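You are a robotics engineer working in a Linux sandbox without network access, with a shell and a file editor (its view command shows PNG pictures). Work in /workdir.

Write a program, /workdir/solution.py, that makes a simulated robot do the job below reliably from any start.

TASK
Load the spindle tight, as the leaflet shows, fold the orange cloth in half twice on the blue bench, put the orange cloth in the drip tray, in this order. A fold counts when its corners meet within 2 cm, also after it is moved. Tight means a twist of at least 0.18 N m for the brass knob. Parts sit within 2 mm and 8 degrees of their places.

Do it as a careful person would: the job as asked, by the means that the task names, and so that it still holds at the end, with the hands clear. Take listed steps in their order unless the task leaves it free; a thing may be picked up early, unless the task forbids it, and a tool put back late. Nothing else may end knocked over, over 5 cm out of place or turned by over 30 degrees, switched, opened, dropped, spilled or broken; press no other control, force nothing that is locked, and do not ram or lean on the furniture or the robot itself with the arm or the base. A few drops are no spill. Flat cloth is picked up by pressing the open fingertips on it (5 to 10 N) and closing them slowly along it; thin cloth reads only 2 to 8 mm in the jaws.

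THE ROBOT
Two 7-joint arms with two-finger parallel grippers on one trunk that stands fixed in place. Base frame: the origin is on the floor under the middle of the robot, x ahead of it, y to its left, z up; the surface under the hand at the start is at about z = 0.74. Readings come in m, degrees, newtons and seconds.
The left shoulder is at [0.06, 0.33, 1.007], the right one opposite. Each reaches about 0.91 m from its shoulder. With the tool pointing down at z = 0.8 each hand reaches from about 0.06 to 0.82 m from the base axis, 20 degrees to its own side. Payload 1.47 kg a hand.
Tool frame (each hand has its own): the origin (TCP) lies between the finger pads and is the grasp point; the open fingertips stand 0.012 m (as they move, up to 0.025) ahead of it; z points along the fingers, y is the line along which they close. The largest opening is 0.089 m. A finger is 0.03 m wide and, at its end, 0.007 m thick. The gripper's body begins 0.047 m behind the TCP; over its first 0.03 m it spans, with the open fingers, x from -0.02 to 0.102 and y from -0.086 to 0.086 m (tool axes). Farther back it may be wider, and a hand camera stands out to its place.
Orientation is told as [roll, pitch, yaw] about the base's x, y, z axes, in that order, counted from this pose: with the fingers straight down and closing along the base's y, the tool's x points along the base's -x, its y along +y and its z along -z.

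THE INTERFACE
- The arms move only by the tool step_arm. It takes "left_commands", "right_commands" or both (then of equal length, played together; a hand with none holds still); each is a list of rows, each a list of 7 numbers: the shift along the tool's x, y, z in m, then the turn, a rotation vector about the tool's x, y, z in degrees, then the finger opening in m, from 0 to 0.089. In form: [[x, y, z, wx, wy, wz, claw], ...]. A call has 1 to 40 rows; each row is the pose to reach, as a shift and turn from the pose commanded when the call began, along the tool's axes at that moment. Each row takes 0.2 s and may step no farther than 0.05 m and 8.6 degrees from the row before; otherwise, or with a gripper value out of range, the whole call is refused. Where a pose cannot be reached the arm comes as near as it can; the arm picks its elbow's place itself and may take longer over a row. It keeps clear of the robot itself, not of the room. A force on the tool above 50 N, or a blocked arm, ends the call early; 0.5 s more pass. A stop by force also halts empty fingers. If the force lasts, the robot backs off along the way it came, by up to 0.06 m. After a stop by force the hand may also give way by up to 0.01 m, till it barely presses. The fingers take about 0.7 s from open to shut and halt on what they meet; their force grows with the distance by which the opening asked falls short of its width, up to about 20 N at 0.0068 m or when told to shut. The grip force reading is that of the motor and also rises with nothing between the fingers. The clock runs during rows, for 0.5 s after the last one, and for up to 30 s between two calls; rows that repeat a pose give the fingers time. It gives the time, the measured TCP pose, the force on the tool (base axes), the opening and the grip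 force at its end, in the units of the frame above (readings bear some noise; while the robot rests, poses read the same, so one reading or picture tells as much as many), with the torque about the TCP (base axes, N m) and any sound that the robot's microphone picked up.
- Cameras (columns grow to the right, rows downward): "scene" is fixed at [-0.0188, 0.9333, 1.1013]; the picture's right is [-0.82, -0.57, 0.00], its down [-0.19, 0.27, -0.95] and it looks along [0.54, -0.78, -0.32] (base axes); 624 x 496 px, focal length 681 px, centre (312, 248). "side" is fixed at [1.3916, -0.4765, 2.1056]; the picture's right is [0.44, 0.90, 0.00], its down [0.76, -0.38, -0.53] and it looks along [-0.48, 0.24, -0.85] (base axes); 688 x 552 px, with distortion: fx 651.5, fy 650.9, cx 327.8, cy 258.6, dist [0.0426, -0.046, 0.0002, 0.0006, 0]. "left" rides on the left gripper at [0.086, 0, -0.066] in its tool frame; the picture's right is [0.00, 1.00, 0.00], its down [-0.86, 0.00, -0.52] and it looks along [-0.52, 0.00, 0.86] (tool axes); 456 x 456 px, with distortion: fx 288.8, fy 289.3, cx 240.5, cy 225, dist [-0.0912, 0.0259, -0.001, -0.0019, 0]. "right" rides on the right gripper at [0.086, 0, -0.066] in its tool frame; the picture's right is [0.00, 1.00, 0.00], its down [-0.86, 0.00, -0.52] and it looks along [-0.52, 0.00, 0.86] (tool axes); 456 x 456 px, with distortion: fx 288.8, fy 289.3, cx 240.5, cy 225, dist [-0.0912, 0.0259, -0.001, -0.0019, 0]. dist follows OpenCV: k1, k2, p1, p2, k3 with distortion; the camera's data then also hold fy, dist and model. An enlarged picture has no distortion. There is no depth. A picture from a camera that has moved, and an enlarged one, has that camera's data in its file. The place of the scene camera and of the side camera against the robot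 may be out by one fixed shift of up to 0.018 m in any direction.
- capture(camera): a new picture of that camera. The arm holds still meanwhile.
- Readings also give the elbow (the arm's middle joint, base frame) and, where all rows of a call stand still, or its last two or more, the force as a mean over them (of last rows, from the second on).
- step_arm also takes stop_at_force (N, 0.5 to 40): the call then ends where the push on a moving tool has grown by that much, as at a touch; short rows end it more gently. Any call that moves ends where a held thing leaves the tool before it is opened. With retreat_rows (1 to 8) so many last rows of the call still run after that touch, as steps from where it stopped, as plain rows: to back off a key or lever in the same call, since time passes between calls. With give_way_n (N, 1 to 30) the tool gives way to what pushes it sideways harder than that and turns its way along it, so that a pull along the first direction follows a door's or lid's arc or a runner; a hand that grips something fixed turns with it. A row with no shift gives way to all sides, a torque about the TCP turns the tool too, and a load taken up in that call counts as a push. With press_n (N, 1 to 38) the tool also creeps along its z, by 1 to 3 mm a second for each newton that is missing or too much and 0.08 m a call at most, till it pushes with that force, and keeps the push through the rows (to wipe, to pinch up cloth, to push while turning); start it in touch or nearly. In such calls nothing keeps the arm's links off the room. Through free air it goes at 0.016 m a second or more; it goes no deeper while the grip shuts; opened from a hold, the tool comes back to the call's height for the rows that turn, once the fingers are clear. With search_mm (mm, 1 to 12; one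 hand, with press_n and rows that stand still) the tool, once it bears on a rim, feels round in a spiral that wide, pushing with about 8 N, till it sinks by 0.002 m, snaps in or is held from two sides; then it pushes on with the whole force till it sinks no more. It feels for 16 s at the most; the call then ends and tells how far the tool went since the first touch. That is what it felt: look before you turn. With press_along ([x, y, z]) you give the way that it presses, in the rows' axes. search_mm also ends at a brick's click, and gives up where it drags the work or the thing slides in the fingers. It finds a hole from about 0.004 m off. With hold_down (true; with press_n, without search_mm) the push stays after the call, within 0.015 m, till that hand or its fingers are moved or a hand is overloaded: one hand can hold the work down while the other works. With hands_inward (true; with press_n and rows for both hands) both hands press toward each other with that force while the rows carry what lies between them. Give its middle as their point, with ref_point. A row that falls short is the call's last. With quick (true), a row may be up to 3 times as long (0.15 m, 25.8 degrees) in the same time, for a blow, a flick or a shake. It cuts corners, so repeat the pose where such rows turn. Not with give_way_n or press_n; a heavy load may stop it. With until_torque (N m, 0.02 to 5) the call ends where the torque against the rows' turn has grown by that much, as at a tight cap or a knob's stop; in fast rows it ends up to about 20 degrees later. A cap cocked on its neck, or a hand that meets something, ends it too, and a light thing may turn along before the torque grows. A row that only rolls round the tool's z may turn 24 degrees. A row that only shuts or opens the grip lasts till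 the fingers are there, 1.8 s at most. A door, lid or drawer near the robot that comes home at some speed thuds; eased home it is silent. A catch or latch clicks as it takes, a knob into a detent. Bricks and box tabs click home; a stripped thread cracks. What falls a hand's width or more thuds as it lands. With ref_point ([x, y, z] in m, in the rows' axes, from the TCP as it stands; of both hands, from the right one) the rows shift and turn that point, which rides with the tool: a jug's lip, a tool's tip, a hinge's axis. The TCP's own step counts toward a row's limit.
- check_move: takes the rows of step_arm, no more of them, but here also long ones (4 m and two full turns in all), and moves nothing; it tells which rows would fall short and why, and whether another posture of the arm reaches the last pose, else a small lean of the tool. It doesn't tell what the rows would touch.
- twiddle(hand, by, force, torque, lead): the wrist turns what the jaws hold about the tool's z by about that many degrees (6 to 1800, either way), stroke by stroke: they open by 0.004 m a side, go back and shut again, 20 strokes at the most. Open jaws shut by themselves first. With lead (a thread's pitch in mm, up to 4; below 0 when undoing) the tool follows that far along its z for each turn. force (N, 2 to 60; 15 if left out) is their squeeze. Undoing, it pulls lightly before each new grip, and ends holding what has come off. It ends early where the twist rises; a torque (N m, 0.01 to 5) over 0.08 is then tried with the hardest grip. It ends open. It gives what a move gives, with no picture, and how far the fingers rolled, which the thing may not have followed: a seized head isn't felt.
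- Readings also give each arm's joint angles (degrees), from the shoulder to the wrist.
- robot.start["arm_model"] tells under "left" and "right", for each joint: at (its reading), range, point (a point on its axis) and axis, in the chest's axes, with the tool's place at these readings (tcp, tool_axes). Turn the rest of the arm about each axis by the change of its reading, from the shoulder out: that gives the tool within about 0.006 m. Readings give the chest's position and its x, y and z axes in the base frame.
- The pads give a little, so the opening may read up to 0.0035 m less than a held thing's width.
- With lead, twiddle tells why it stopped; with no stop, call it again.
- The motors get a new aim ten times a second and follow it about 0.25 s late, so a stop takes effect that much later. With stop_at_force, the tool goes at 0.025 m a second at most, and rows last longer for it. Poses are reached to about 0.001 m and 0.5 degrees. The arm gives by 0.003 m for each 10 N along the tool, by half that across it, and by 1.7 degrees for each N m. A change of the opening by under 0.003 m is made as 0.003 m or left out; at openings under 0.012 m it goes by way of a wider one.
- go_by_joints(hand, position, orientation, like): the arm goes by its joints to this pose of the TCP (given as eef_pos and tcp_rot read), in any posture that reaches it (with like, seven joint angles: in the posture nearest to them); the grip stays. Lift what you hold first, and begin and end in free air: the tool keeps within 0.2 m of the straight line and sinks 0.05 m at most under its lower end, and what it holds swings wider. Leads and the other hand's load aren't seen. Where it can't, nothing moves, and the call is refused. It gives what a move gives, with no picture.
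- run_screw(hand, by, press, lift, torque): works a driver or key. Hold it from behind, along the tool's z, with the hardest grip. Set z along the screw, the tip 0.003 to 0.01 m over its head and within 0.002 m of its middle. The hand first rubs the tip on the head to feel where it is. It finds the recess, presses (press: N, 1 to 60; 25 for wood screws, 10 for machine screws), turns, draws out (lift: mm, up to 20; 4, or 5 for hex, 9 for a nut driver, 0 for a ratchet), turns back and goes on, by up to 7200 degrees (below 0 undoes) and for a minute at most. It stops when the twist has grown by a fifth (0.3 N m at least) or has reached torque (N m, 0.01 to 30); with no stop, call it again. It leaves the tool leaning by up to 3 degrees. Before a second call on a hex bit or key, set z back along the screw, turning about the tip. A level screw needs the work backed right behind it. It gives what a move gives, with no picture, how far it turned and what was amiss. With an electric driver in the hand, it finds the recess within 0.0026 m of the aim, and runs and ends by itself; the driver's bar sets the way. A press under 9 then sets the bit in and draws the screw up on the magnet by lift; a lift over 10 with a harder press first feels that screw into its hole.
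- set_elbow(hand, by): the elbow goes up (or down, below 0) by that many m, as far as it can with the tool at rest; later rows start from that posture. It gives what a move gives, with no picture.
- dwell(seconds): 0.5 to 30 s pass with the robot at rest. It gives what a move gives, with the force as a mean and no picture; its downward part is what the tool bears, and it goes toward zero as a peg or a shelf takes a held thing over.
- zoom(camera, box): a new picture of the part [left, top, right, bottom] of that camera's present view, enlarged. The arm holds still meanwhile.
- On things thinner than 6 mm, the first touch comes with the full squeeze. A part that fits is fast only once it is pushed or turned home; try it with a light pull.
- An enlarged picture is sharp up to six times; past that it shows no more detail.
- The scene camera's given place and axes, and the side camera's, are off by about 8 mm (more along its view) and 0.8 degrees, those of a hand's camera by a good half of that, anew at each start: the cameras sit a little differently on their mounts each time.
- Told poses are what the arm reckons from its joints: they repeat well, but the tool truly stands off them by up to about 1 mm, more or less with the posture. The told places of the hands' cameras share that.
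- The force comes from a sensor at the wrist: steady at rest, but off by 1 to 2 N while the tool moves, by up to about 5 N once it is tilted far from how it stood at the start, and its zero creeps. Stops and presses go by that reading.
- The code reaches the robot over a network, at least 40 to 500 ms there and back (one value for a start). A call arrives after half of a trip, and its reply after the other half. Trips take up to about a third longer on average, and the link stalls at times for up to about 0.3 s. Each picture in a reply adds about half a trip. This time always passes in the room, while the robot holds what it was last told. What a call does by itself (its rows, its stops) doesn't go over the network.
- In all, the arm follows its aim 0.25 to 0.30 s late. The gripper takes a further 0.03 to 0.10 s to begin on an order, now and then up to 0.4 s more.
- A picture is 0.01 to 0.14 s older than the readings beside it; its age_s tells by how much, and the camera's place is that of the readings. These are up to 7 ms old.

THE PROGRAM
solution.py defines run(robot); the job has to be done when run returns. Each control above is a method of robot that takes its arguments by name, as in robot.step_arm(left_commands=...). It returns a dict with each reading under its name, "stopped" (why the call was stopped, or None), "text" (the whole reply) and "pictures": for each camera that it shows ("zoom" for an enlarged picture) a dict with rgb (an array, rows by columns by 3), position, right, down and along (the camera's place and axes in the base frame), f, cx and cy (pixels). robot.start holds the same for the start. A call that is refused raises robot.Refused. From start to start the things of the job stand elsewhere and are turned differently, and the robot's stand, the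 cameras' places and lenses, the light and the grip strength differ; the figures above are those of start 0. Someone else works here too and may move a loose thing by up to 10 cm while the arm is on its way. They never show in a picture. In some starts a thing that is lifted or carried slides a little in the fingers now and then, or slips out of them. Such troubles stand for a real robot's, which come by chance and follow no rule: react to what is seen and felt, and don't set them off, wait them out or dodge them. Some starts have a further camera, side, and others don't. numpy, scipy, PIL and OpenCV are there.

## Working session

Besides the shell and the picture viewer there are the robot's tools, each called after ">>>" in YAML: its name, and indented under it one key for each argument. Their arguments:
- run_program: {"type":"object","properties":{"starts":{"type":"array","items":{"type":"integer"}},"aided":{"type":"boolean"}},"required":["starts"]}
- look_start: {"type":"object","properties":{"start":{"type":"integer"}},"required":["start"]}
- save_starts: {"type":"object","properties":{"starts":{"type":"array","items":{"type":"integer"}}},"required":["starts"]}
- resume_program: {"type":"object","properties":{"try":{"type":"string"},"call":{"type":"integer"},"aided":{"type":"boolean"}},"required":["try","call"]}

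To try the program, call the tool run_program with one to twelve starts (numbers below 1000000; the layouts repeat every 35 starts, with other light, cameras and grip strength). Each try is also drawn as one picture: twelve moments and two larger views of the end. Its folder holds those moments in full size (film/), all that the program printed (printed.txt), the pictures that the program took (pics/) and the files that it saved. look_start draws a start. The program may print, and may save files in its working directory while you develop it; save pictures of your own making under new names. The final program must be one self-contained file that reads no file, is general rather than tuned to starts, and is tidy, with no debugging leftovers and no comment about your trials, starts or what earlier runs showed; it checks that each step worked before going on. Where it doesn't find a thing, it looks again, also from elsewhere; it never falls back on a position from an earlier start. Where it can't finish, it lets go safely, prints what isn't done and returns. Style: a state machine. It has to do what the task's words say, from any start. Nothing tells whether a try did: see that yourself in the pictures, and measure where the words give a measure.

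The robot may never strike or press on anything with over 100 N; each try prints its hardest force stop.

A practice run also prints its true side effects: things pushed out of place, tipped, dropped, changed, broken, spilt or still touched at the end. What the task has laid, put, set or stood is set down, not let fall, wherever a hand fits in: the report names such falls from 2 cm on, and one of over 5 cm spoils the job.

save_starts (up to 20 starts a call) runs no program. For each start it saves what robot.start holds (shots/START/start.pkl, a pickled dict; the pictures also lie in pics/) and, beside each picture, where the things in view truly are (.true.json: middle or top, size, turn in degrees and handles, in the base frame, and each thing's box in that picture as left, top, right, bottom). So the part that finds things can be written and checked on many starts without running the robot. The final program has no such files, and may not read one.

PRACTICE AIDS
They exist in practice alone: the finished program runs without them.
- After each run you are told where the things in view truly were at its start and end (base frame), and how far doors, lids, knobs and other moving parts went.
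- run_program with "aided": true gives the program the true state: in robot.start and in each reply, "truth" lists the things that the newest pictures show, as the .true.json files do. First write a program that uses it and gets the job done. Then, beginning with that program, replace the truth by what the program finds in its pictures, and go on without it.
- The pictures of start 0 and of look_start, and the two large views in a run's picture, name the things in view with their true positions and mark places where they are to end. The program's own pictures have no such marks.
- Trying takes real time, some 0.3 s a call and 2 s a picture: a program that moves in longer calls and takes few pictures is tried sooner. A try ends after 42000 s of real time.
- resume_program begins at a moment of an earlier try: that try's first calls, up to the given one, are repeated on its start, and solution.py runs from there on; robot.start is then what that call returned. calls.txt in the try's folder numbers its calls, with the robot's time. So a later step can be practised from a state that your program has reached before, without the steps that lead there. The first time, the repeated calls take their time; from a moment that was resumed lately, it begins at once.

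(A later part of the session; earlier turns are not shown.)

```bash
cd /workdir && wc -l src/*.py && grep -n "^def \|^class \|^    def " src/d_job.py
```

```text
   344 src/a_core.py
   115 src/b_view.py
    43 src/c_aided.py
   269 src/c_vision.py
   763 src/d_job.py
    70 src/old_b_view.py
   388 src/old_d_job.py
     5 src/s_cal.py
     7 src/s_cloth.py
    11 src/s_dur.py
    31 src/s_exp.py
     5 src/s_knob.py
    30 src/s_lay.py
    18 src/s_lay2.py
    31 src/s_lie.py
    20 src/s_pinch.py
    28 src/s_pinch2.py
    32 src/s_pinch3.py
    45 src/s_pinch4.py
     6 src/s_res.py
     1 src/s_res0.py
    12 src/s_res3.py
     1 src/s_spec.py
    82 src/z_dev.py
  2357 total
23:class Job:
26:    def __init__(self, robot):
35:    def run(self):
51:    def next_step(self):
60:    def recover(self):
66:    def give_up(self):
83:    def stack_top(self):
87:    def headroom(self):
91:    def stack_distance(self, points):
99:    def clearance(self, pose, but=None):
111:    def within_reach(self, hand, pose):
114:    def has_room(self, pose, but=None, margin=0.004):
117:    def choose(self, poses, but=None, room=0.02):
132:    def above(pose, height=TRAVEL):
136:    def travel(self, hand, goal):
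145:    def carry_low(self, goal):
155:    def park(self, hand):
159:    def come_in_low(self, pose):
164:    def leave_low(self):
178:    def free_hands(self):
196:    def wake(self):
201:    def overlook(self, hand, point, lean=-CAMERA_TILT, turn=180):
213:    def missing(self):
221:    def is_new(self, view, spot, spindle_seen):
230:    def survey(self):
258:    def spot(self, thing, reach=0.012):
269:    def calibrate(self):
299:    def grips(self, width):
302:    def check_hold(self):
306:    def foot(self):
309:    def leans(self, part):
320:    def grasps(self, part):
336:    def makeshift_grasps(part, skews):
348:    def way_to_take(self, part):
356:    def fetch(self):
384:    def seize(self, part, grasp, makeshift=False):
398:    def lift_off(self):
403:    def carrying(self, place, height, yaw=None):
409:    def resting_pose(self, views):
431:    def put_down(self):
443:    def line_up(self, yaw):
449:    def lower_to(self, height):
456:    def feel_for_hole(self):
461:    def slide_down_shaft(self):
474:    def thread(self):
481:    def release(self):
493:    def feel_stack(self):
506:    def hold_base(self):
530:    def resists_pull(self, free):
543:    def start_knob(self):
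565:    def twiddle(self, angle, torque, force):
574:    def screw_down(self):
593:    def inspect_cloth(self):
609:    def rub(self, goals, press):
616:    def pinch(self, poses, press, limits, shift=np.zeros(3)):
647:    def drape(self, grips, way, stations, width=0.0, **options):
652:    def fold_once(self):
676:    def fold_again(self):
703:    def see_tray(self):
714:    def stow(self):
740:    def inspect_tray(self):
762:def run(robot):
```

View /workdir/runs/088_start413/film.png

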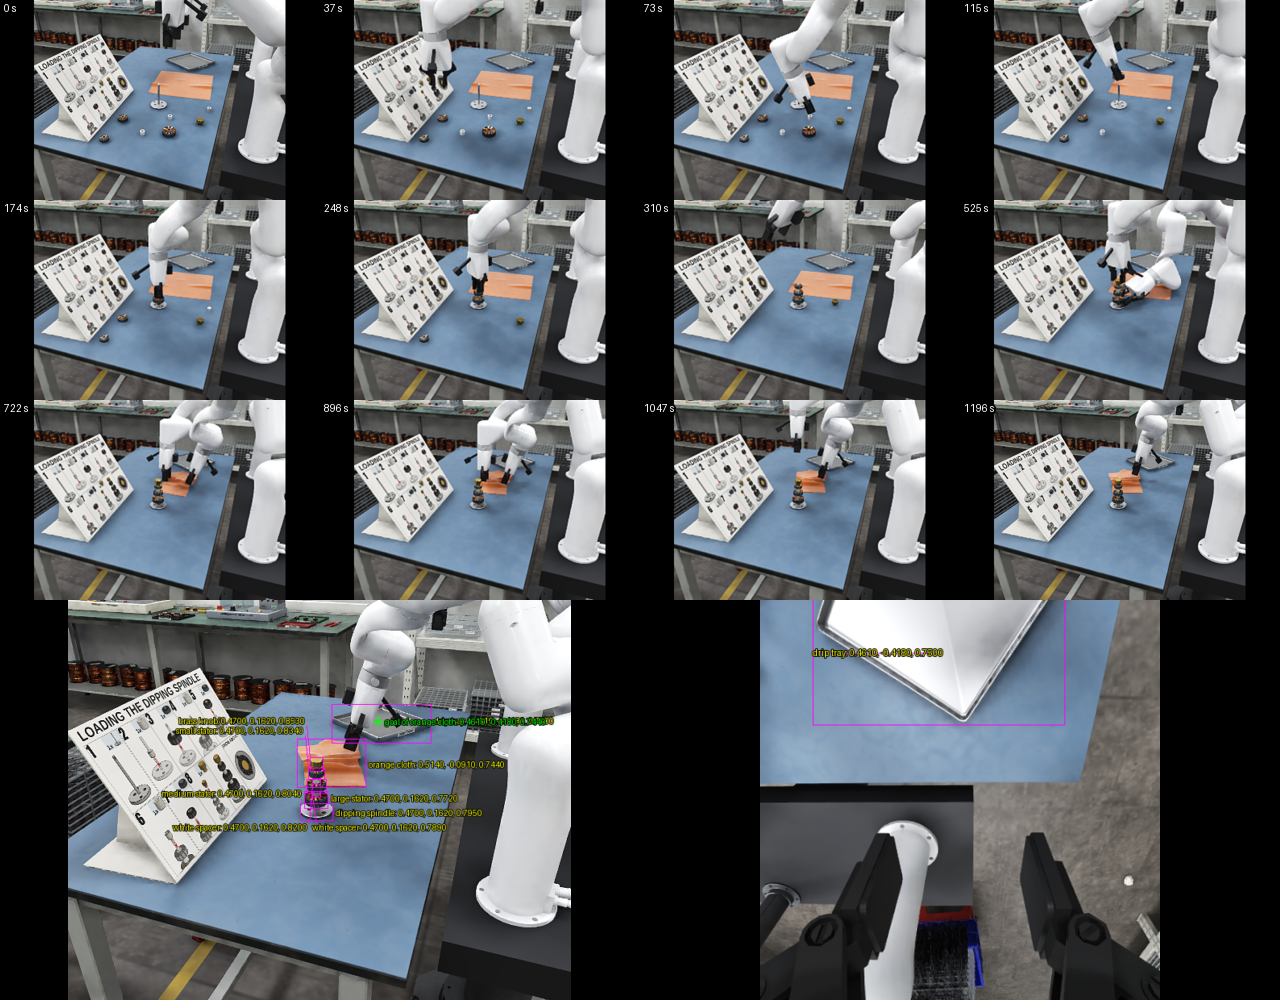

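```bash
cd /workdir && sed -n 1,82p src/d_job.py && sed -n 588,763p src/d_job.py
```

```text
# ---------------------------------------------------------------------------------------------
# The job
# ---------------------------------------------------------------------------------------------

# Where the left hand looks from: the point under its gaze, its lean and its turn from the shoulder.
OUTLOOKS = (((0.56, 0.25), -31, 180), ((0.36, 0.25), -12, 180), ((0.62, 0.02), -31, 180),
            ((0.52, 0.44), -22, 180), ((0.36, 0.34), -31, 100), ((0.36, -0.02), -12, 180),
            ((0.36, 0.18), -31, 260), ((0.56, -0.22), -31, 180))
# The ways to pinch two layers at their loose edges, in turn: how far in, how hard, what openings count.
EDGE_PINCHES = ((0.016, 13, (0.0038, 0.008)), (0.026, 15, (0.0035, 0.008)),
                (0.015, 18, (0.0036, 0.008)), (0.022, 15, (0.003, 0.013)))
PART_SETBACKS, CLOTH_SETBACKS = 24, 10      # the most in a row, with no progress between them
CARRYING_STEP = 0.022               # per row
GAP = 0.016                         # how much wider than a part the fingers open round it
YAWS = np.arange(0.0, 360.0, 10.0)
RAISING_LEAN = -58.0                # tips a fallen part up far enough for it to settle on its foot
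HOLDING_LEAN = -64.0                # keeps the hand on the spindle's foot under the other hand
LOW_REACH = 0.46                    # a hand that leans so far gets no nearer to its shoulder


class Job:
    """A state machine: each state does one step, checks it and returns the next state."""

    def __init__(self, robot):
        self.arms = Arms(robot)
        self.eyes = Eyes(self.arms)
        self.calibrated = False
        self.views, self.loose, self.spindle, self.leaflet = [], [], None, None
        self.held, self.loaded, self.tight = None, 0, False
        self.cloth = Cloth(np.array([0.48, -0.07, BENCH]), 0.0, CLOTH_SIDE, CLOTH_SIDE)
        self.folds, self.stowed, self.setbacks = 0, False, 0

    def run(self):
        state, best = self.wake, (0, False, 0)
        while state:
            try:
                state = state()
            except (Trouble, ValueError) as trouble:
                print(f'{state.__name__}: {trouble}')
                state = self.recover
            progress = (self.loaded, self.tight, self.folds)
            if progress > best:
                self.setbacks, best = 0, progress
            if state == self.recover:
                self.setbacks += 1
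                if self.setbacks > (CLOTH_SETBACKS if self.tight else PART_SETBACKS):
                    state = self.give_up

    def next_step(self):
        if not self.calibrated:
            return self.calibrate
        if self.held:
            return self.put_down
        if self.loaded < len(STACK):
            return self.feel_stack if STACK[self.loaded] in self.missing() else self.fetch
        return self.hold_base

    def recover(self):
        self.free_hands()
        if self.held and self.views:
            return self.put_down
        return self.inspect_cloth if self.tight else self.survey

    def give_up(self):
        """Lifts the hands clear, stands a held part on the bench and tells what is left to do."""
        for step in (self.free_hands, self.survey, self.put_down):
            try:
                step()
            except (Trouble, ValueError) as trouble:
                print(f'letting go: {trouble}')
            if not self.held:
                break
        missing = [(self.tight, 'the spindle is not loaded tight'),
                   (self.folds == 2, 'the cloth is not folded twice'),
                   (self.stowed, 'the cloth is not in the drip tray')]
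        print('Not done: ' + '; '.join(text for done, text in missing if not done) + '.')

    # ----- moving about -----

    @property
        self.spot(self.spindle)
        return self.inspect_cloth

    # ----- folding the cloth -----

    def inspect_cloth(self):
        """Looks at the cloth and tells from its outline how far the folding has got."""
        stages = (((1, 1), self.fold_once), ((0.5, 1), self.fold_again), ((0.5, 0.5), self.stow))
        for lean in (-CAMERA_TILT, -22.0, -12.0):
            near = self.cloth.middle
            view = self.overlook(LEFT, near - 0.05 * direction(self.arms.azimuth(LEFT, near)), lean)
            cloth = find_cloth(view, near, 0.002 * 2 ** self.folds)
            tag(view, 'cloth', cloth=cloth and tuple(cloth))
            if cloth:
                self.cloth, self.views = cloth, [view]
                for folds, (shares, step) in enumerate(stages):
                    if cloth.measures(*shares) and np.linalg.norm(cloth.middle - near) < 0.08:
                        self.folds = folds
                        return step
        raise Trouble('the cloth does not lie squarely')

    def rub(self, goals, press):
        """Slides the pressed fingers along the cloth. The hands rock a little, for an even pace."""
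        paths = {hand: [self.arms.aim[hand].toward(goal, row / 12)._replace(yaw=goal.yaw + 0.4 * (row % 2))
                        for row in range(1, 13)] for hand, goal in goals.items()}
        if self.arms.play(paths, hold=2, press_n=press):
            self.arms.play({hand: [goal] for hand, goal in goals.items()}, hold=2)

    def pinch(self, poses, press, limits, shift=np.zeros(3)):
        """Presses the open fingers on the cloth, shuts them slowly along it and lifts it a little.

        With one pleat of all the layers between its fingers, a hand's opening reads within its `limits`.
        """
        arms = self.arms
        for hand in sorted(poses):
            self.travel(hand, poses[hand])
        for hand, pose in poses.items():
            arms.settle(hand, pose.moved(UP * 0.03))
            margin = (0.006 if hand == LEFT else 0.015) + 0.003 * self.setbacks
            if cloth_has_moved(self.views[0], self.eyes.look(hand), margin, 0.014 * self.folds):
                raise Trouble('the cloth is not where it was')
        if arms.play({hand: [pose.moved(UP * 0.012)] for hand, pose in poses.items()}, stop_at_force=6):
            raise Trouble('the fingers met something')
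        arms.play({hand: [arms.aim[hand]] for hand in poses}, hold=6, press_n=press)
        shut = {hand: arms.aim[hand].moved(shift).opened(0.0) for hand in poses}
        self.rub(shut, press)
        for _ in range(3):
            if not arms.play({hand: [shut[hand].moved(UP * 0.019)] for hand in poses}, step=0.02, hold=2):
                break
        for hand in poses:
            arms.take_reading(hand)
        note('pinch', [arms.width(hand) for hand in poses])
        if not all(least < arms.width(hand) < most for hand, (least, most) in zip(poses, limits)):
            arms.play({hand: [shut[hand].moved(UP * 0.003)] for hand in poses}, step=0.01)
            arms.play({hand: [arms.aim[hand]] for hand in poses}, hold=3, press_n=press)
            arms.play({hand: [arms.aim[hand].moved(-shift).opened(pose.width)] for hand, pose in poses.items()},
                      ramp=8, hold=2, press_n=press)
            raise Trouble('the fingers did not catch all the layers of the cloth')

    def drape(self, grips, way, stations, width=0.0, **options):
        """Takes the hands through (distance along `way`, height) stations, counted from `grips`."""
        self.arms.sweep({hand: [pose.moved(way * far + UP * high).opened(width) for far, high in stations]
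                         for hand, pose in grips.items()}, **options)

    def fold_once(self):
        """Lifts the cloth by its middle line, so that it hangs double, and lays it down that way."""
        arms, cloth = self.arms, self.cloth
        grips = {}
        for hand, side in SIDE.items():
            near_edge = cloth.middle + cloth.left * side * (cloth.width / 2 - 0.014)
            middle, length = cloth_across(self.views[0], near_edge, cloth.yaw)
            if abs(length - CLOTH_SIDE) > 0.015:
                raise Trouble('an edge of the cloth is hidden or rucked')
            pose = Pose.tips(middle - cloth.ahead * 0.0015, cloth.yaw + 90 * side, 0.0, 0.04)
            grips[hand] = arms.wound(hand, pose)
        self.pinch(grips, 7, [(0.0012, 0.009)] * 2)
        way, crease = -cloth.ahead, np.clip(cloth.middle[0] - 0.41, 0.03, 0.13)
        grips = {hand: pose.moved(way * crease + cloth.left * SIDE[hand] * 0.003)
                 for hand, pose in grips.items()}
        self.drape(grips, way, [(-crease, 0.153)], step=0.02)
        self.drape(grips, way, [(-0.178, 0.155)], step=0.02, hold=2)
        self.drape(grips, way, [(-0.158, 0.132), (-0.104, 0.117), (-0.044, 0.057), (0.0, 0.005)], step=0.012)
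        self.drape(grips, way, [(0.01, 0.005), (0.03, 0.008)], width=0.02, ramp=3)
        arms.sweep({hand: [self.above(arms.aim[hand].opened(0.03))] for hand in grips})
        self.travel(RIGHT, self.park(RIGHT))
        self.cloth = cloth._replace(middle=cloth.middle + way * (crease - 0.05))
        return self.inspect_cloth

    def fold_again(self):
        """The same across the strip. The far hand pinches at the open edge to catch both layers."""
        def feasibility(plan):
            poses = [(hand, pose.moved(way * far + UP * high)) for hand, pose in plan[0].items()
                     for far, high in ((0.0, 0.0), (plan[1] - 0.14, 0.16), (plan[1] + 0.075, 0.15))]
            return sum(arms.reaches(hand, pose) and self.clearance(pose) > 0.01 for hand, pose in poses)

        arms, cloth, way = self.arms, self.cloth, -self.cloth.left
        edge = cloth.middle + cloth.ahead * cloth.length / 2 + cloth.left * 0.004
        inset, press, limits = EDGE_PINCHES[self.setbacks % len(EDGE_PINCHES)]
        poses = (Pose.tips(edge - cloth.ahead * 0.147, cloth.yaw, 18.0, 0.04),
                 Pose.tips(edge - cloth.ahead * inset, cloth.yaw + 180, 0.0, 0.04))
        roles = [{hand: arms.wound(hand, pose) for hand, pose in zip(hands, poses)}
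                 for hands in ((LEFT, RIGHT), (RIGHT, LEFT))]
        grips, shift = max(product(roles, (0.0, 0.03, 0.06)), key=feasibility)
        note('plan', list(grips), shift, feasibility((grips, shift)))
        self.pinch(grips, press, [(0.0026, 0.009), limits])
        self.drape(grips, way, [(0.0, 0.157)], step=0.02)
        grips = {hand: pose.moved(way * shift) for hand, pose in grips.items()}
        self.drape(grips, way, [(-0.14, 0.157)], step=0.02, hold=3)
        self.drape(grips, way, [(-0.12, 0.132), (-0.066, 0.117), (-0.006, 0.057), (0.035, 0.012)], step=0.012)
        self.drape(grips, way, [(0.035, 0.012)], width=0.022, hold=1)
        self.drape(grips, way, [(0.065, 0.022), (0.065, 0.13)], width=0.022, step=0.015, hold=1)
        self.travel(RIGHT, self.park(RIGHT))
        self.cloth = cloth._replace(middle=cloth.middle + way * (shift - 0.025))
        return self.inspect_cloth

    def see_tray(self):
        near = np.array([0.5, -0.42, BENCH])
        for lean in (-CAMERA_TILT, -22.0, -12.0):
            view = self.overlook(RIGHT, near - [0.04, 0.0, 0.0], lean)
            tray = find_tray(view, near)
            tag(view, 'tray', tray=tray)
            if tray and np.linalg.norm(tray[0] - near) < 0.12:
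                return tray
            near = tray[0] if tray else near
        raise Trouble('the drip tray is nowhere to be seen')

    def stow(self):
        """Draws the folded cloth by its crease over the tray's rim."""
        arms, cloth = self.arms, self.cloth
        self.travel(LEFT, self.park(LEFT))
        centre, turn = self.see_tray()
        left, yaw = cloth.left, cloth.yaw + 180
        start = cloth.middle - left * (cloth.width / 2 - 0.027)
        grip = arms.wound(RIGHT, Pose.tips(start - left * 0.02, yaw, 0.0, 0.04))
        self.pinch({RIGHT: grip}, 4, [(0.0038, 0.009)], left * 0.02)
        way = direction(turn - 90)
        end = centre + way * 0.05
        pull = 0.4 * np.linalg.norm(end - start)
        knots = np.array([start, start - left * pull * 0.5, end - way * pull * 1.3, end])
        path = []
        for t in np.linspace(0, 1, 12):
            point = np.array([(1 - t) ** 3, 3 * (1 - t) ** 2 * t, 3 * (1 - t) * t * t, t ** 3]) @ knots
            path.append(arms.wound(RIGHT, Pose.tips(at(point, BENCH + min(0.048, 0.024 + t * 0.6)),
                                                    yaw + (turn + 180 - yaw) * min(1, 1.5 * t), 0.0, 0.0)))
        arms.go(RIGHT, *path, step=0.015)
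        down = Pose.tips(at(end + way * 0.01, BENCH + 0.018), path[-1].yaw, 0.0, 0.0)
        arms.go(RIGHT, down, step=0.01)
        arms.grip(RIGHT, 0.03)
        arms.go(RIGHT, down.opened(0.03).moved(way * 0.02 + UP * 0.02))
        self.cloth = cloth._replace(middle=centre)
        return self.inspect_tray

    def inspect_tray(self):
        near = self.cloth.middle
        view = self.overlook(RIGHT, near - 0.04 * direction(self.arms.azimuth(RIGHT, near)))
        tray, cloth = find_tray(view, near), find_cloth(view, near, 0.012)
        tag(view, 'cloth', cloth=cloth and tuple(cloth), tray=tray)
        if not (tray and cloth):
            raise Trouble('the cloth is not to be seen in the tray')
        self.cloth = cloth
        corners = np.array([cloth.middle + cloth.ahead * cloth.length * a + cloth.left * cloth.width * b
                            for a, b in product((-0.5, 0.5), repeat=2)])
        sides = np.array([direction(tray[1]), direction(tray[1] + 90)])
        note('in tray', np.abs((corners - tray[0]) @ sides.T).max())
        if np.abs((corners - tray[0]) @ sides.T).max() > TRAY_SIDE / 2:
            raise Trouble('the cloth hangs over the rim of the tray')
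        self.stowed = True
        if not cloth.measures(0.5, 0.5, 0.014):
            self.folds = 0
            return self.give_up
        print('The spindle is loaded tight and the folded cloth lies in the drip tray.')
        return None


def run(robot):
    Job(robot).run()
```

```bash
cd /workdir && cat src/a_core.py
```

```text
"""Loads the dipping spindle, folds the orange cloth twice and lays it in the drip tray.

Lengths are in metres, angles in degrees, places in the base frame unless said otherwise.
"""
from contextlib import suppress
from functools import cached_property, partial
from itertools import product
from typing import NamedTuple

import cv2
import numpy as np
from scipy.optimize import least_squares
from scipy.spatial.distance import cdist
from scipy.spatial.transform import Rotation

# ---------------------------------------------------------------------------------------------
# The things of the job
# ---------------------------------------------------------------------------------------------

LEFT, RIGHT = 'left', 'right'
SIDE = {LEFT: 1, RIGHT: -1}
UP = np.array([0.0, 0.0, 1.0])
BENCH = 0.74
SHAFT_TIP = BENCH + 0.110
TRAVEL = SHAFT_TIP + 0.04           # fingertips at this height clear all but the leaflet
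LEAFLET_WIDTH, LEAFLET_HEIGHT, LEAFLET_DEPTH, LEAFLET_LEAN = 0.42, 0.265, 0.2, 30.0
TRAY_SIDE, TRAY_HEIGHT = 0.225, 0.02
THREAD_PITCH_MM = 1.25
KNOB_NECK_RADIUS, KNOB_NECK_HEIGHT = 0.008, 0.011
KNOB_SLOPE = 0.45                   # of its axis, when it lies on both its head and its neck
CLOTH_SIDE = 0.292


class Kind(NamedTuple):
    """A round thing. Standing, it shows round edges of the radii `rings`, at least this clearly."""
    name: str
    radius: float
    height: float
    rings: tuple
    clarity: float = 0.55


DISC = Kind('spindle', 0.035, 0.008, (0.035,), 0.33)
SPACER = Kind('spacer', 0.008, 0.014, (0.0042, 0.0084))
LARGE = Kind('large stator', 0.024, 0.020, (0.0041, 0.0086))
MEDIUM = Kind('medium stator', 0.020, 0.017, (0.0041, 0.0086))
SMALL = Kind('small stator', 0.016, 0.015, (0.0041, 0.0086))
KNOB = Kind('knob', 0.013, 0.023, (0.0121,), 0.63)
STATORS = (LARGE, MEDIUM, SMALL)
KINDS = (DISC, SPACER, *STATORS, KNOB)
STACK = (SPACER, LARGE, SPACER, MEDIUM, SPACER, SMALL, KNOB)     # the leaflet's order


class Thing:
    """A round thing, where it was last seen, and the way its axis points from foot to top."""

    def __init__(self, kind, place, axis=UP):
        self.kind, self.place, self.axis = kind, at(place, BENCH), axis
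        self.way_from_cloth = None

    @property
    def stands(self):
        return self.axis[2] > 0.5

    @property
    def lies(self):
        return abs(self.axis[2]) < 0.5

    @property
    def height(self):
        return 2 * self.kind.radius if self.lies else self.kind.height

    @property
    def centre(self):
        return self.place + UP * self.height / 2


class Hold(NamedTuple):
    """A part in the left hand: its foot in the tool's frame, and the lean that has that lowest."""
    kind: Kind
    width: float
    foot: np.ndarray
    lean: float
    fit_to_load: bool


class Trouble(Exception):
    """A step did not work out."""


# ---------------------------------------------------------------------------------------------
# Geometry of the hand
# ---------------------------------------------------------------------------------------------

CAMERA_PLACE = np.array([0.086, 0.0, -0.066])
CAMERA_TILT = 31.1
LONGEST_REACH = 0.638               # from the shoulder to the wrist


def at(point, z):
    return np.array([point[0], point[1], z])


def unit(vector):
    return vector / np.linalg.norm(vector)


def heading(vector):
    return np.degrees(np.arctan2(vector[1], vector[0]))


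def direction(angle):
    return np.array([np.cos(np.radians(angle)), np.sin(np.radians(angle)), 0.0])


def tool_axes(roll, pitch, yaw):
    turn = Rotation.from_euler('xyz', [roll, pitch, yaw], degrees=True)
    return turn.as_matrix() @ np.diag([-1.0, 1.0, -1.0])


def finger_reach(width):
    """How far the fingertips stand ahead of the TCP; they swing on 55 mm links."""
    return np.sqrt(0.055 ** 2 - (width / 2 - 0.009) ** 2) - 0.030


class Pose(NamedTuple):
    """TCP and opening. At yaw 0 the camera is on the robot's side; lean tips the hand toward it."""
    point: np.ndarray
    yaw: float
    lean: float
    width: float

    @property
    def axes(self):
        return tool_axes(0.0, -self.lean, self.yaw)

    @classmethod
    def placing(cls, own, point, yaw, lean, width):
        """The pose that brings `own`, a point in the tool's frame, to `point`."""
        return cls(point - tool_axes(0.0, -lean, yaw) @ own, yaw, lean, width)

    @classmethod
    def tips(cls, point, yaw, lean, width):
        """The pose whose lowest fingertip edge is at `point`."""
        return cls.placing([0.012 * np.sign(lean), 0.0, finger_reach(width)], point, yaw, lean, width)

    def moved(self, shift):
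        return self._replace(point=self.point + shift)

    def opened(self, width):
        return self._replace(width=width)

    def toward(self, other, share):
        return Pose(*(a + (b - a) * share for a, b in zip(self, other)))

    def outline(self):
        """Points all over the hand, for clearance checks."""
        half, tip = self.width / 2, finger_reach(self.width)
        boxes = [((-0.015, 0.015), (half, half + 0.008), (tip - 0.012, tip)),
                 ((-0.015, 0.015), (half, half + 0.016), (tip - 0.040, tip - 0.012)),
                 ((-0.015, 0.015), (0.0, half + 0.030), (-0.047, tip - 0.040)),
                 ((-0.020, 0.020), (0.0, 0.080), (-0.077, -0.047)),
                 ((-0.040, 0.040), (0.0, 0.075), (-0.160, -0.077)),
                 ((-0.060, 0.090), (0.0, 0.020), (-0.140, -0.100)),
                 ((0.070, 0.105), (0.0, 0.015), (-0.100, -0.055)),
                 ((-0.045, 0.045), (0.045, 0.045), (-0.280, -0.160))]
        points = np.vstack([np.mgrid[tuple(slice(a, b, 1j * (2 + (b - a) // 0.009)) for a, b in box)]
                            .reshape(3, -1).T for box in boxes])
        return np.vstack([points, points * [1, -1, 1]]) @ self.axes.T + self.point


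# ---------------------------------------------------------------------------------------------
# The arms
# ---------------------------------------------------------------------------------------------

class Arms:
    """Plays paths of poses and keeps track of what each arm was last told."""

    def __init__(self, robot):
        self.robot, self.reply = robot, robot.start
        self.shoulder, self.aim, self.aim_axes = {}, {}, {}
        for hand in (LEFT, RIGHT):
            self.shoulder[hand] = np.add(robot.start['chest position'],
                                         robot.start['arm_model'][hand]['point'][0])
            self.aim[hand] = Pose(self.point(hand), 0.0, 0.0, min(self.width(hand), 0.089))
            self.take_reading(hand)

    def call(self, name, **arguments):
        try:
            reply = getattr(self.robot, name)(**arguments)
        except self.robot.Refused as refusal:
            raise Trouble(f'{name} was refused') from refusal
        if 'left_eef_pos' in reply:
            self.reply = reply
        return reply

    def point(self, hand):
        return np.array(self.reply[hand + '_eef_pos'], float)

    def axes(self, hand):
        return tool_axes(*self.reply[hand + '_tcp_rot'])

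    def width(self, hand):
        return self.reply[hand + '_gripper_width']

    def lift_force(self, hand):
        return self.reply[hand + '_wrist_force'][2]

    def azimuth(self, hand, point):
        return heading(np.subtract(point[:2], self.shoulder[hand][:2]))

    def wound(self, hand, pose):
        """The same pose, its yaw counted within the one full turn that the last joint allows."""
        stop = self.azimuth(hand, pose.point)
        return pose._replace(yaw=stop + (pose.yaw - stop) % 360)

    def turn(self, hand, pose):
        return (pose.yaw - self.azimuth(hand, pose.point)) % 360

    def wrist(self, hand, pose):
        along = pose.axes[:, 2]
        flange = pose.point - 0.247 * along
        outward = direction(self.azimuth(hand, flange))
        return flange - 0.076 * unit(outward - (outward @ along) * along)

    def reaches(self, hand, pose):
        """Whether the pose keeps off a stretched or folded arm, a straight wrist and the last joint's stops."""
        turn = self.turn(hand, pose)
        return (0.19 < np.linalg.norm(self.wrist(hand, pose) - self.shoulder[hand]) < LONGEST_REACH
                and 14 < turn < 346 and (pose.lean > -35 or abs(turn - 180) > 50))

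    def drawn_in(self, hand, pose):
        """The pose, brought toward the shoulder as far as it takes to keep the arm from stretching."""
        out = self.wrist(hand, pose) - self.shoulder[hand]
        return pose.moved(-unit(at(out, 0.0)) * max(0.0, np.linalg.norm(out) - LONGEST_REACH))

    def take_reading(self, hand):
        """Takes the measured pose for the commanded one."""
        point, axes = self.point(hand), self.axes(hand)
        near = self.azimuth(hand, point) + 180 + SIDE[hand] * self.reply[hand + '_joint angles'][6]
        yaw = near + (heading(axes[:, 1]) - 90 - near + 180) % 360 - 180
        lean = heading([-axes[2, 2], axes[:, 2] @ direction(yaw)])
        self.aim[hand], self.aim_axes[hand] = Pose(point, yaw, lean, self.aim[hand].width), axes

    def error(self, hand, pose):
        turn = Rotation.from_matrix(self.axes(hand).T @ pose.axes).magnitude()
        return np.linalg.norm(self.point(hand) - pose.point), np.degrees(turn)

    def play(self, paths, step=0.04, ramp=0, hold=0, **options):
        """Moves the hands through their waypoints together; returns why it stopped early, or None.

        A row covers `step` at most. With `ramp`, each leg takes so many rows and the fingers move
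        evenly over them; `hold` repeats the last pose.
        """
        tracks = [{hand: self.aim[hand] for hand in paths}]
        for goals in zip(*paths.values()):
            legs = {hand: (tracks[-1][hand], goal) for hand, goal in zip(paths, goals)}
            count = int(np.ceil(max(max(np.linalg.norm(b.point - a.point) / step, ramp, 1,
                                        np.hypot(b.yaw - a.yaw, b.lean - a.lean) / 7.5)
                                    for a, b in legs.values())))
            tracks += [{hand: (a if ramp else a.opened(b.width)).toward(b, row / count)
                        for hand, (a, b) in legs.items()} for row in range(1, count + 1)]
        tracks = tracks[1:] + tracks[-1:] * hold
        turns = any(abs(row[hand].yaw - self.aim[hand].yaw) > 150 for row in tracks for hand in row)
        size = 20 if turns else 40
        for first in range(0, len(tracks), size):
            stopped = self._send(tracks[first:first + size], options)
            if stopped:
                return stopped
        return None

    def _send(self, rows, options):
        commands = {}
        for hand in rows[0]:
            origin, back = self.aim[hand].point, self.aim_axes[hand].T
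            commands[hand + '_commands'] = [
                [*(back @ (row[hand].point - origin)).tolist(),
                 *Rotation.from_matrix(back @ row[hand].axes).as_rotvec(degrees=True).tolist(),
                 float(row[hand].width)] for row in rows]
        stopped = self.call('step_arm', **commands, **options)['stopped']
        for hand in rows[0]:
            pose = rows[-1][hand]
            if stopped:
                pose = min((row[hand] for row in rows[::-1]),
                           key=lambda pose: np.dot(self.error(hand, pose), [1, 0.001]))
            if stopped or 'press_n' in options:
                pose = pose._replace(point=self.point(hand))
            self.aim[hand], self.aim_axes[hand] = pose, pose.axes
        return stopped

    def move(self, hand, *poses, **options):
        return self.play({hand: poses}, **options)

    def sweep(self, paths, **options):
        """Plays paths that have to be run to their end, whatever a resting hand says of its grip."""
        for remainder in (paths, {hand: [poses[-1]] * 2 for hand, poses in paths.items()}):
            stopped = self.play(remainder, **options)
            if stopped and ('held thing' not in stopped or any(f'{hand} hand' in stopped for hand in paths)):
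                raise Trouble(stopped)
            errors = np.array([self.error(hand, poses[-1]) for hand, poses in paths.items()])
            if (errors < [0.01, 3]).all():
                return
        for hand in paths:
            self.take_reading(hand)
        raise Trouble('an arm fell short')

    def go(self, hand, *poses, **options):
        self.sweep({hand: poses}, **options)

    def settle(self, hand, pose):
        """Goes to a pose in free air and takes out what is left of the error."""
        self.go(hand, pose, hold=1)
        distance, turn = self.error(hand, pose)
        if distance > 0.0005 or turn > 0.5:
            self.take_reading(hand)
            self.go(hand, pose, hold=1)

    def touch_down(self, hand, pose):
        """Goes down till it touches; tells whether that is at the pose. An early stop is tried again."""
        for _ in range(3):
            self.move(hand, pose.moved(-UP * 0.006), stop_at_force=3)
            if self.point(hand)[2] < pose.point[2] + 0.0035:
                break
        return abs(self.point(hand)[2] - pose.point[2]) < 0.0035

    def grip(self, hand, width):
        for _ in range(3):
            if not self.move(hand, self.aim[hand].opened(width)):
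                return

    def swing(self, hand, pose, wrist=80):
        """Goes by the joints to a pose high in free air, into the posture with the elbow up."""
        pose = self.wound(hand, pose)
        azimuth = self.azimuth(hand, pose.point)
        roll = np.clip(pose.yaw - azimuth - 180, -170, 170)
        like = [-SIDE[hand] * azimuth, 0, 0, 120, 0, wrist, SIDE[hand] * roll]
        for goal in (pose, pose.moved(UP * 0.04), pose.moved(UP * 0.08)):
            with suppress(Trouble):
                self.call('go_by_joints', hand=hand, position=goal.point.tolist(),
                          orientation=[0.0, float(-goal.lean), float((goal.yaw + 180) % 360 - 180)],
                          like=[float(angle) for angle in like])
                self.aim[hand], self.aim_axes[hand] = goal.opened(self.aim[hand].width), goal.axes
                return
        raise Trouble(f'the {hand} arm finds no way round')
```

```bash
cd /workdir && sed -n 245,345p runs/088_start413/calls.txt | cut -c1-260
```

```text
245 533.5 s step_arm
246 535.1 s step_arm
247 537.1 s step_arm
248 538.9 s step_arm
249 542.4 s go_by_joints
250 542.7 s zoom
251 548.0 s step_arm
252 548.2 s capture
253 551.5 s step_arm
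254 555.5 s step_arm
255 557.3 s step_arm
256 558.5 s step_arm
257 558.8 s capture
258 560.7 s step_arm
259 561.9 s step_arm
260 562.1 s capture
261 563.8 s step_arm
262 566.0 s step_arm
263 569.6 s step_arm
264 571.0 s step_arm
265 573.2 s step_arm
266 576.0 s step_arm
267 581.2 s step_arm
268 583.2 s step_arm
269 584.8 s step_arm
270 588.8 s step_arm
271 591.8 s step_arm
272 592.1 s capture
273 597.5 s step_arm
274 601.7 s step_arm
275 603.5 s step_arm
276 604.7 s step_arm
277 604.9 s capture
278 606.9 s step_arm
279 608.1 s step_arm
280 608.3 s capture
281 610.0 s step_arm
282 612.2 s step_arm
283 615.8 s step_arm
284 617.2 s step_arm
285 618.2 s step_arm
286 619.8 s step_arm
287 622.8 s step_arm
288 625.9 s step_arm
289 628.1 s step_arm
290 630.1 s step_arm
291 632.5 s step_arm
292 633.6 s set_elbow
293 637.6 s step_arm
294 643.0 s step_arm
295 643.2 s capture
296 648.4 s step_arm
297 652.4 s step_arm
298 654.2 s step_arm
299 655.4 s step_arm
300 655.6 s capture
301 657.6 s step_arm
302 658.8 s step_arm
303 659.0 s capture
304 660.7 s step_arm
305 662.9 s step_arm
306 666.5 s step_arm
307 667.9 s step_arm
308 668.9 s step_arm
309 670.5 s step_arm
310 684.2 s step_arm
311 686.8 s step_arm
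312 688.6 s step_arm
313 691.0 s step_arm
314 693.6 s step_arm
315 694.7 s set_elbow
316 698.7 s step_arm
317 703.9 s step_arm
318 704.2 s capture
319 709.4 s step_arm
320 713.4 s step_arm
321 715.2 s step_arm
322 716.4 s step_arm
323 716.6 s capture
324 718.5 s step_arm
325 719.7 s step_arm
326 720.0 s capture
327 721.7 s step_arm
328 723.9 s step_arm
329 727.5 s step_arm
330 728.9 s step_arm
331 729.9 s step_arm
332 731.5 s step_arm
333 748.7 s step_arm
334 750.8 s step_arm
335 752.6 s step_arm
336 754.1 s step_arm
337 756.8 s step_arm
338 757.9 s set_elbow
339 762.0 s step_arm
340 767.4 s step_arm
341 767.6 s capture
342 772.8 s step_arm
343 776.8 s step_arm
344 778.6 s step_arm
345 778.8 s capture
```

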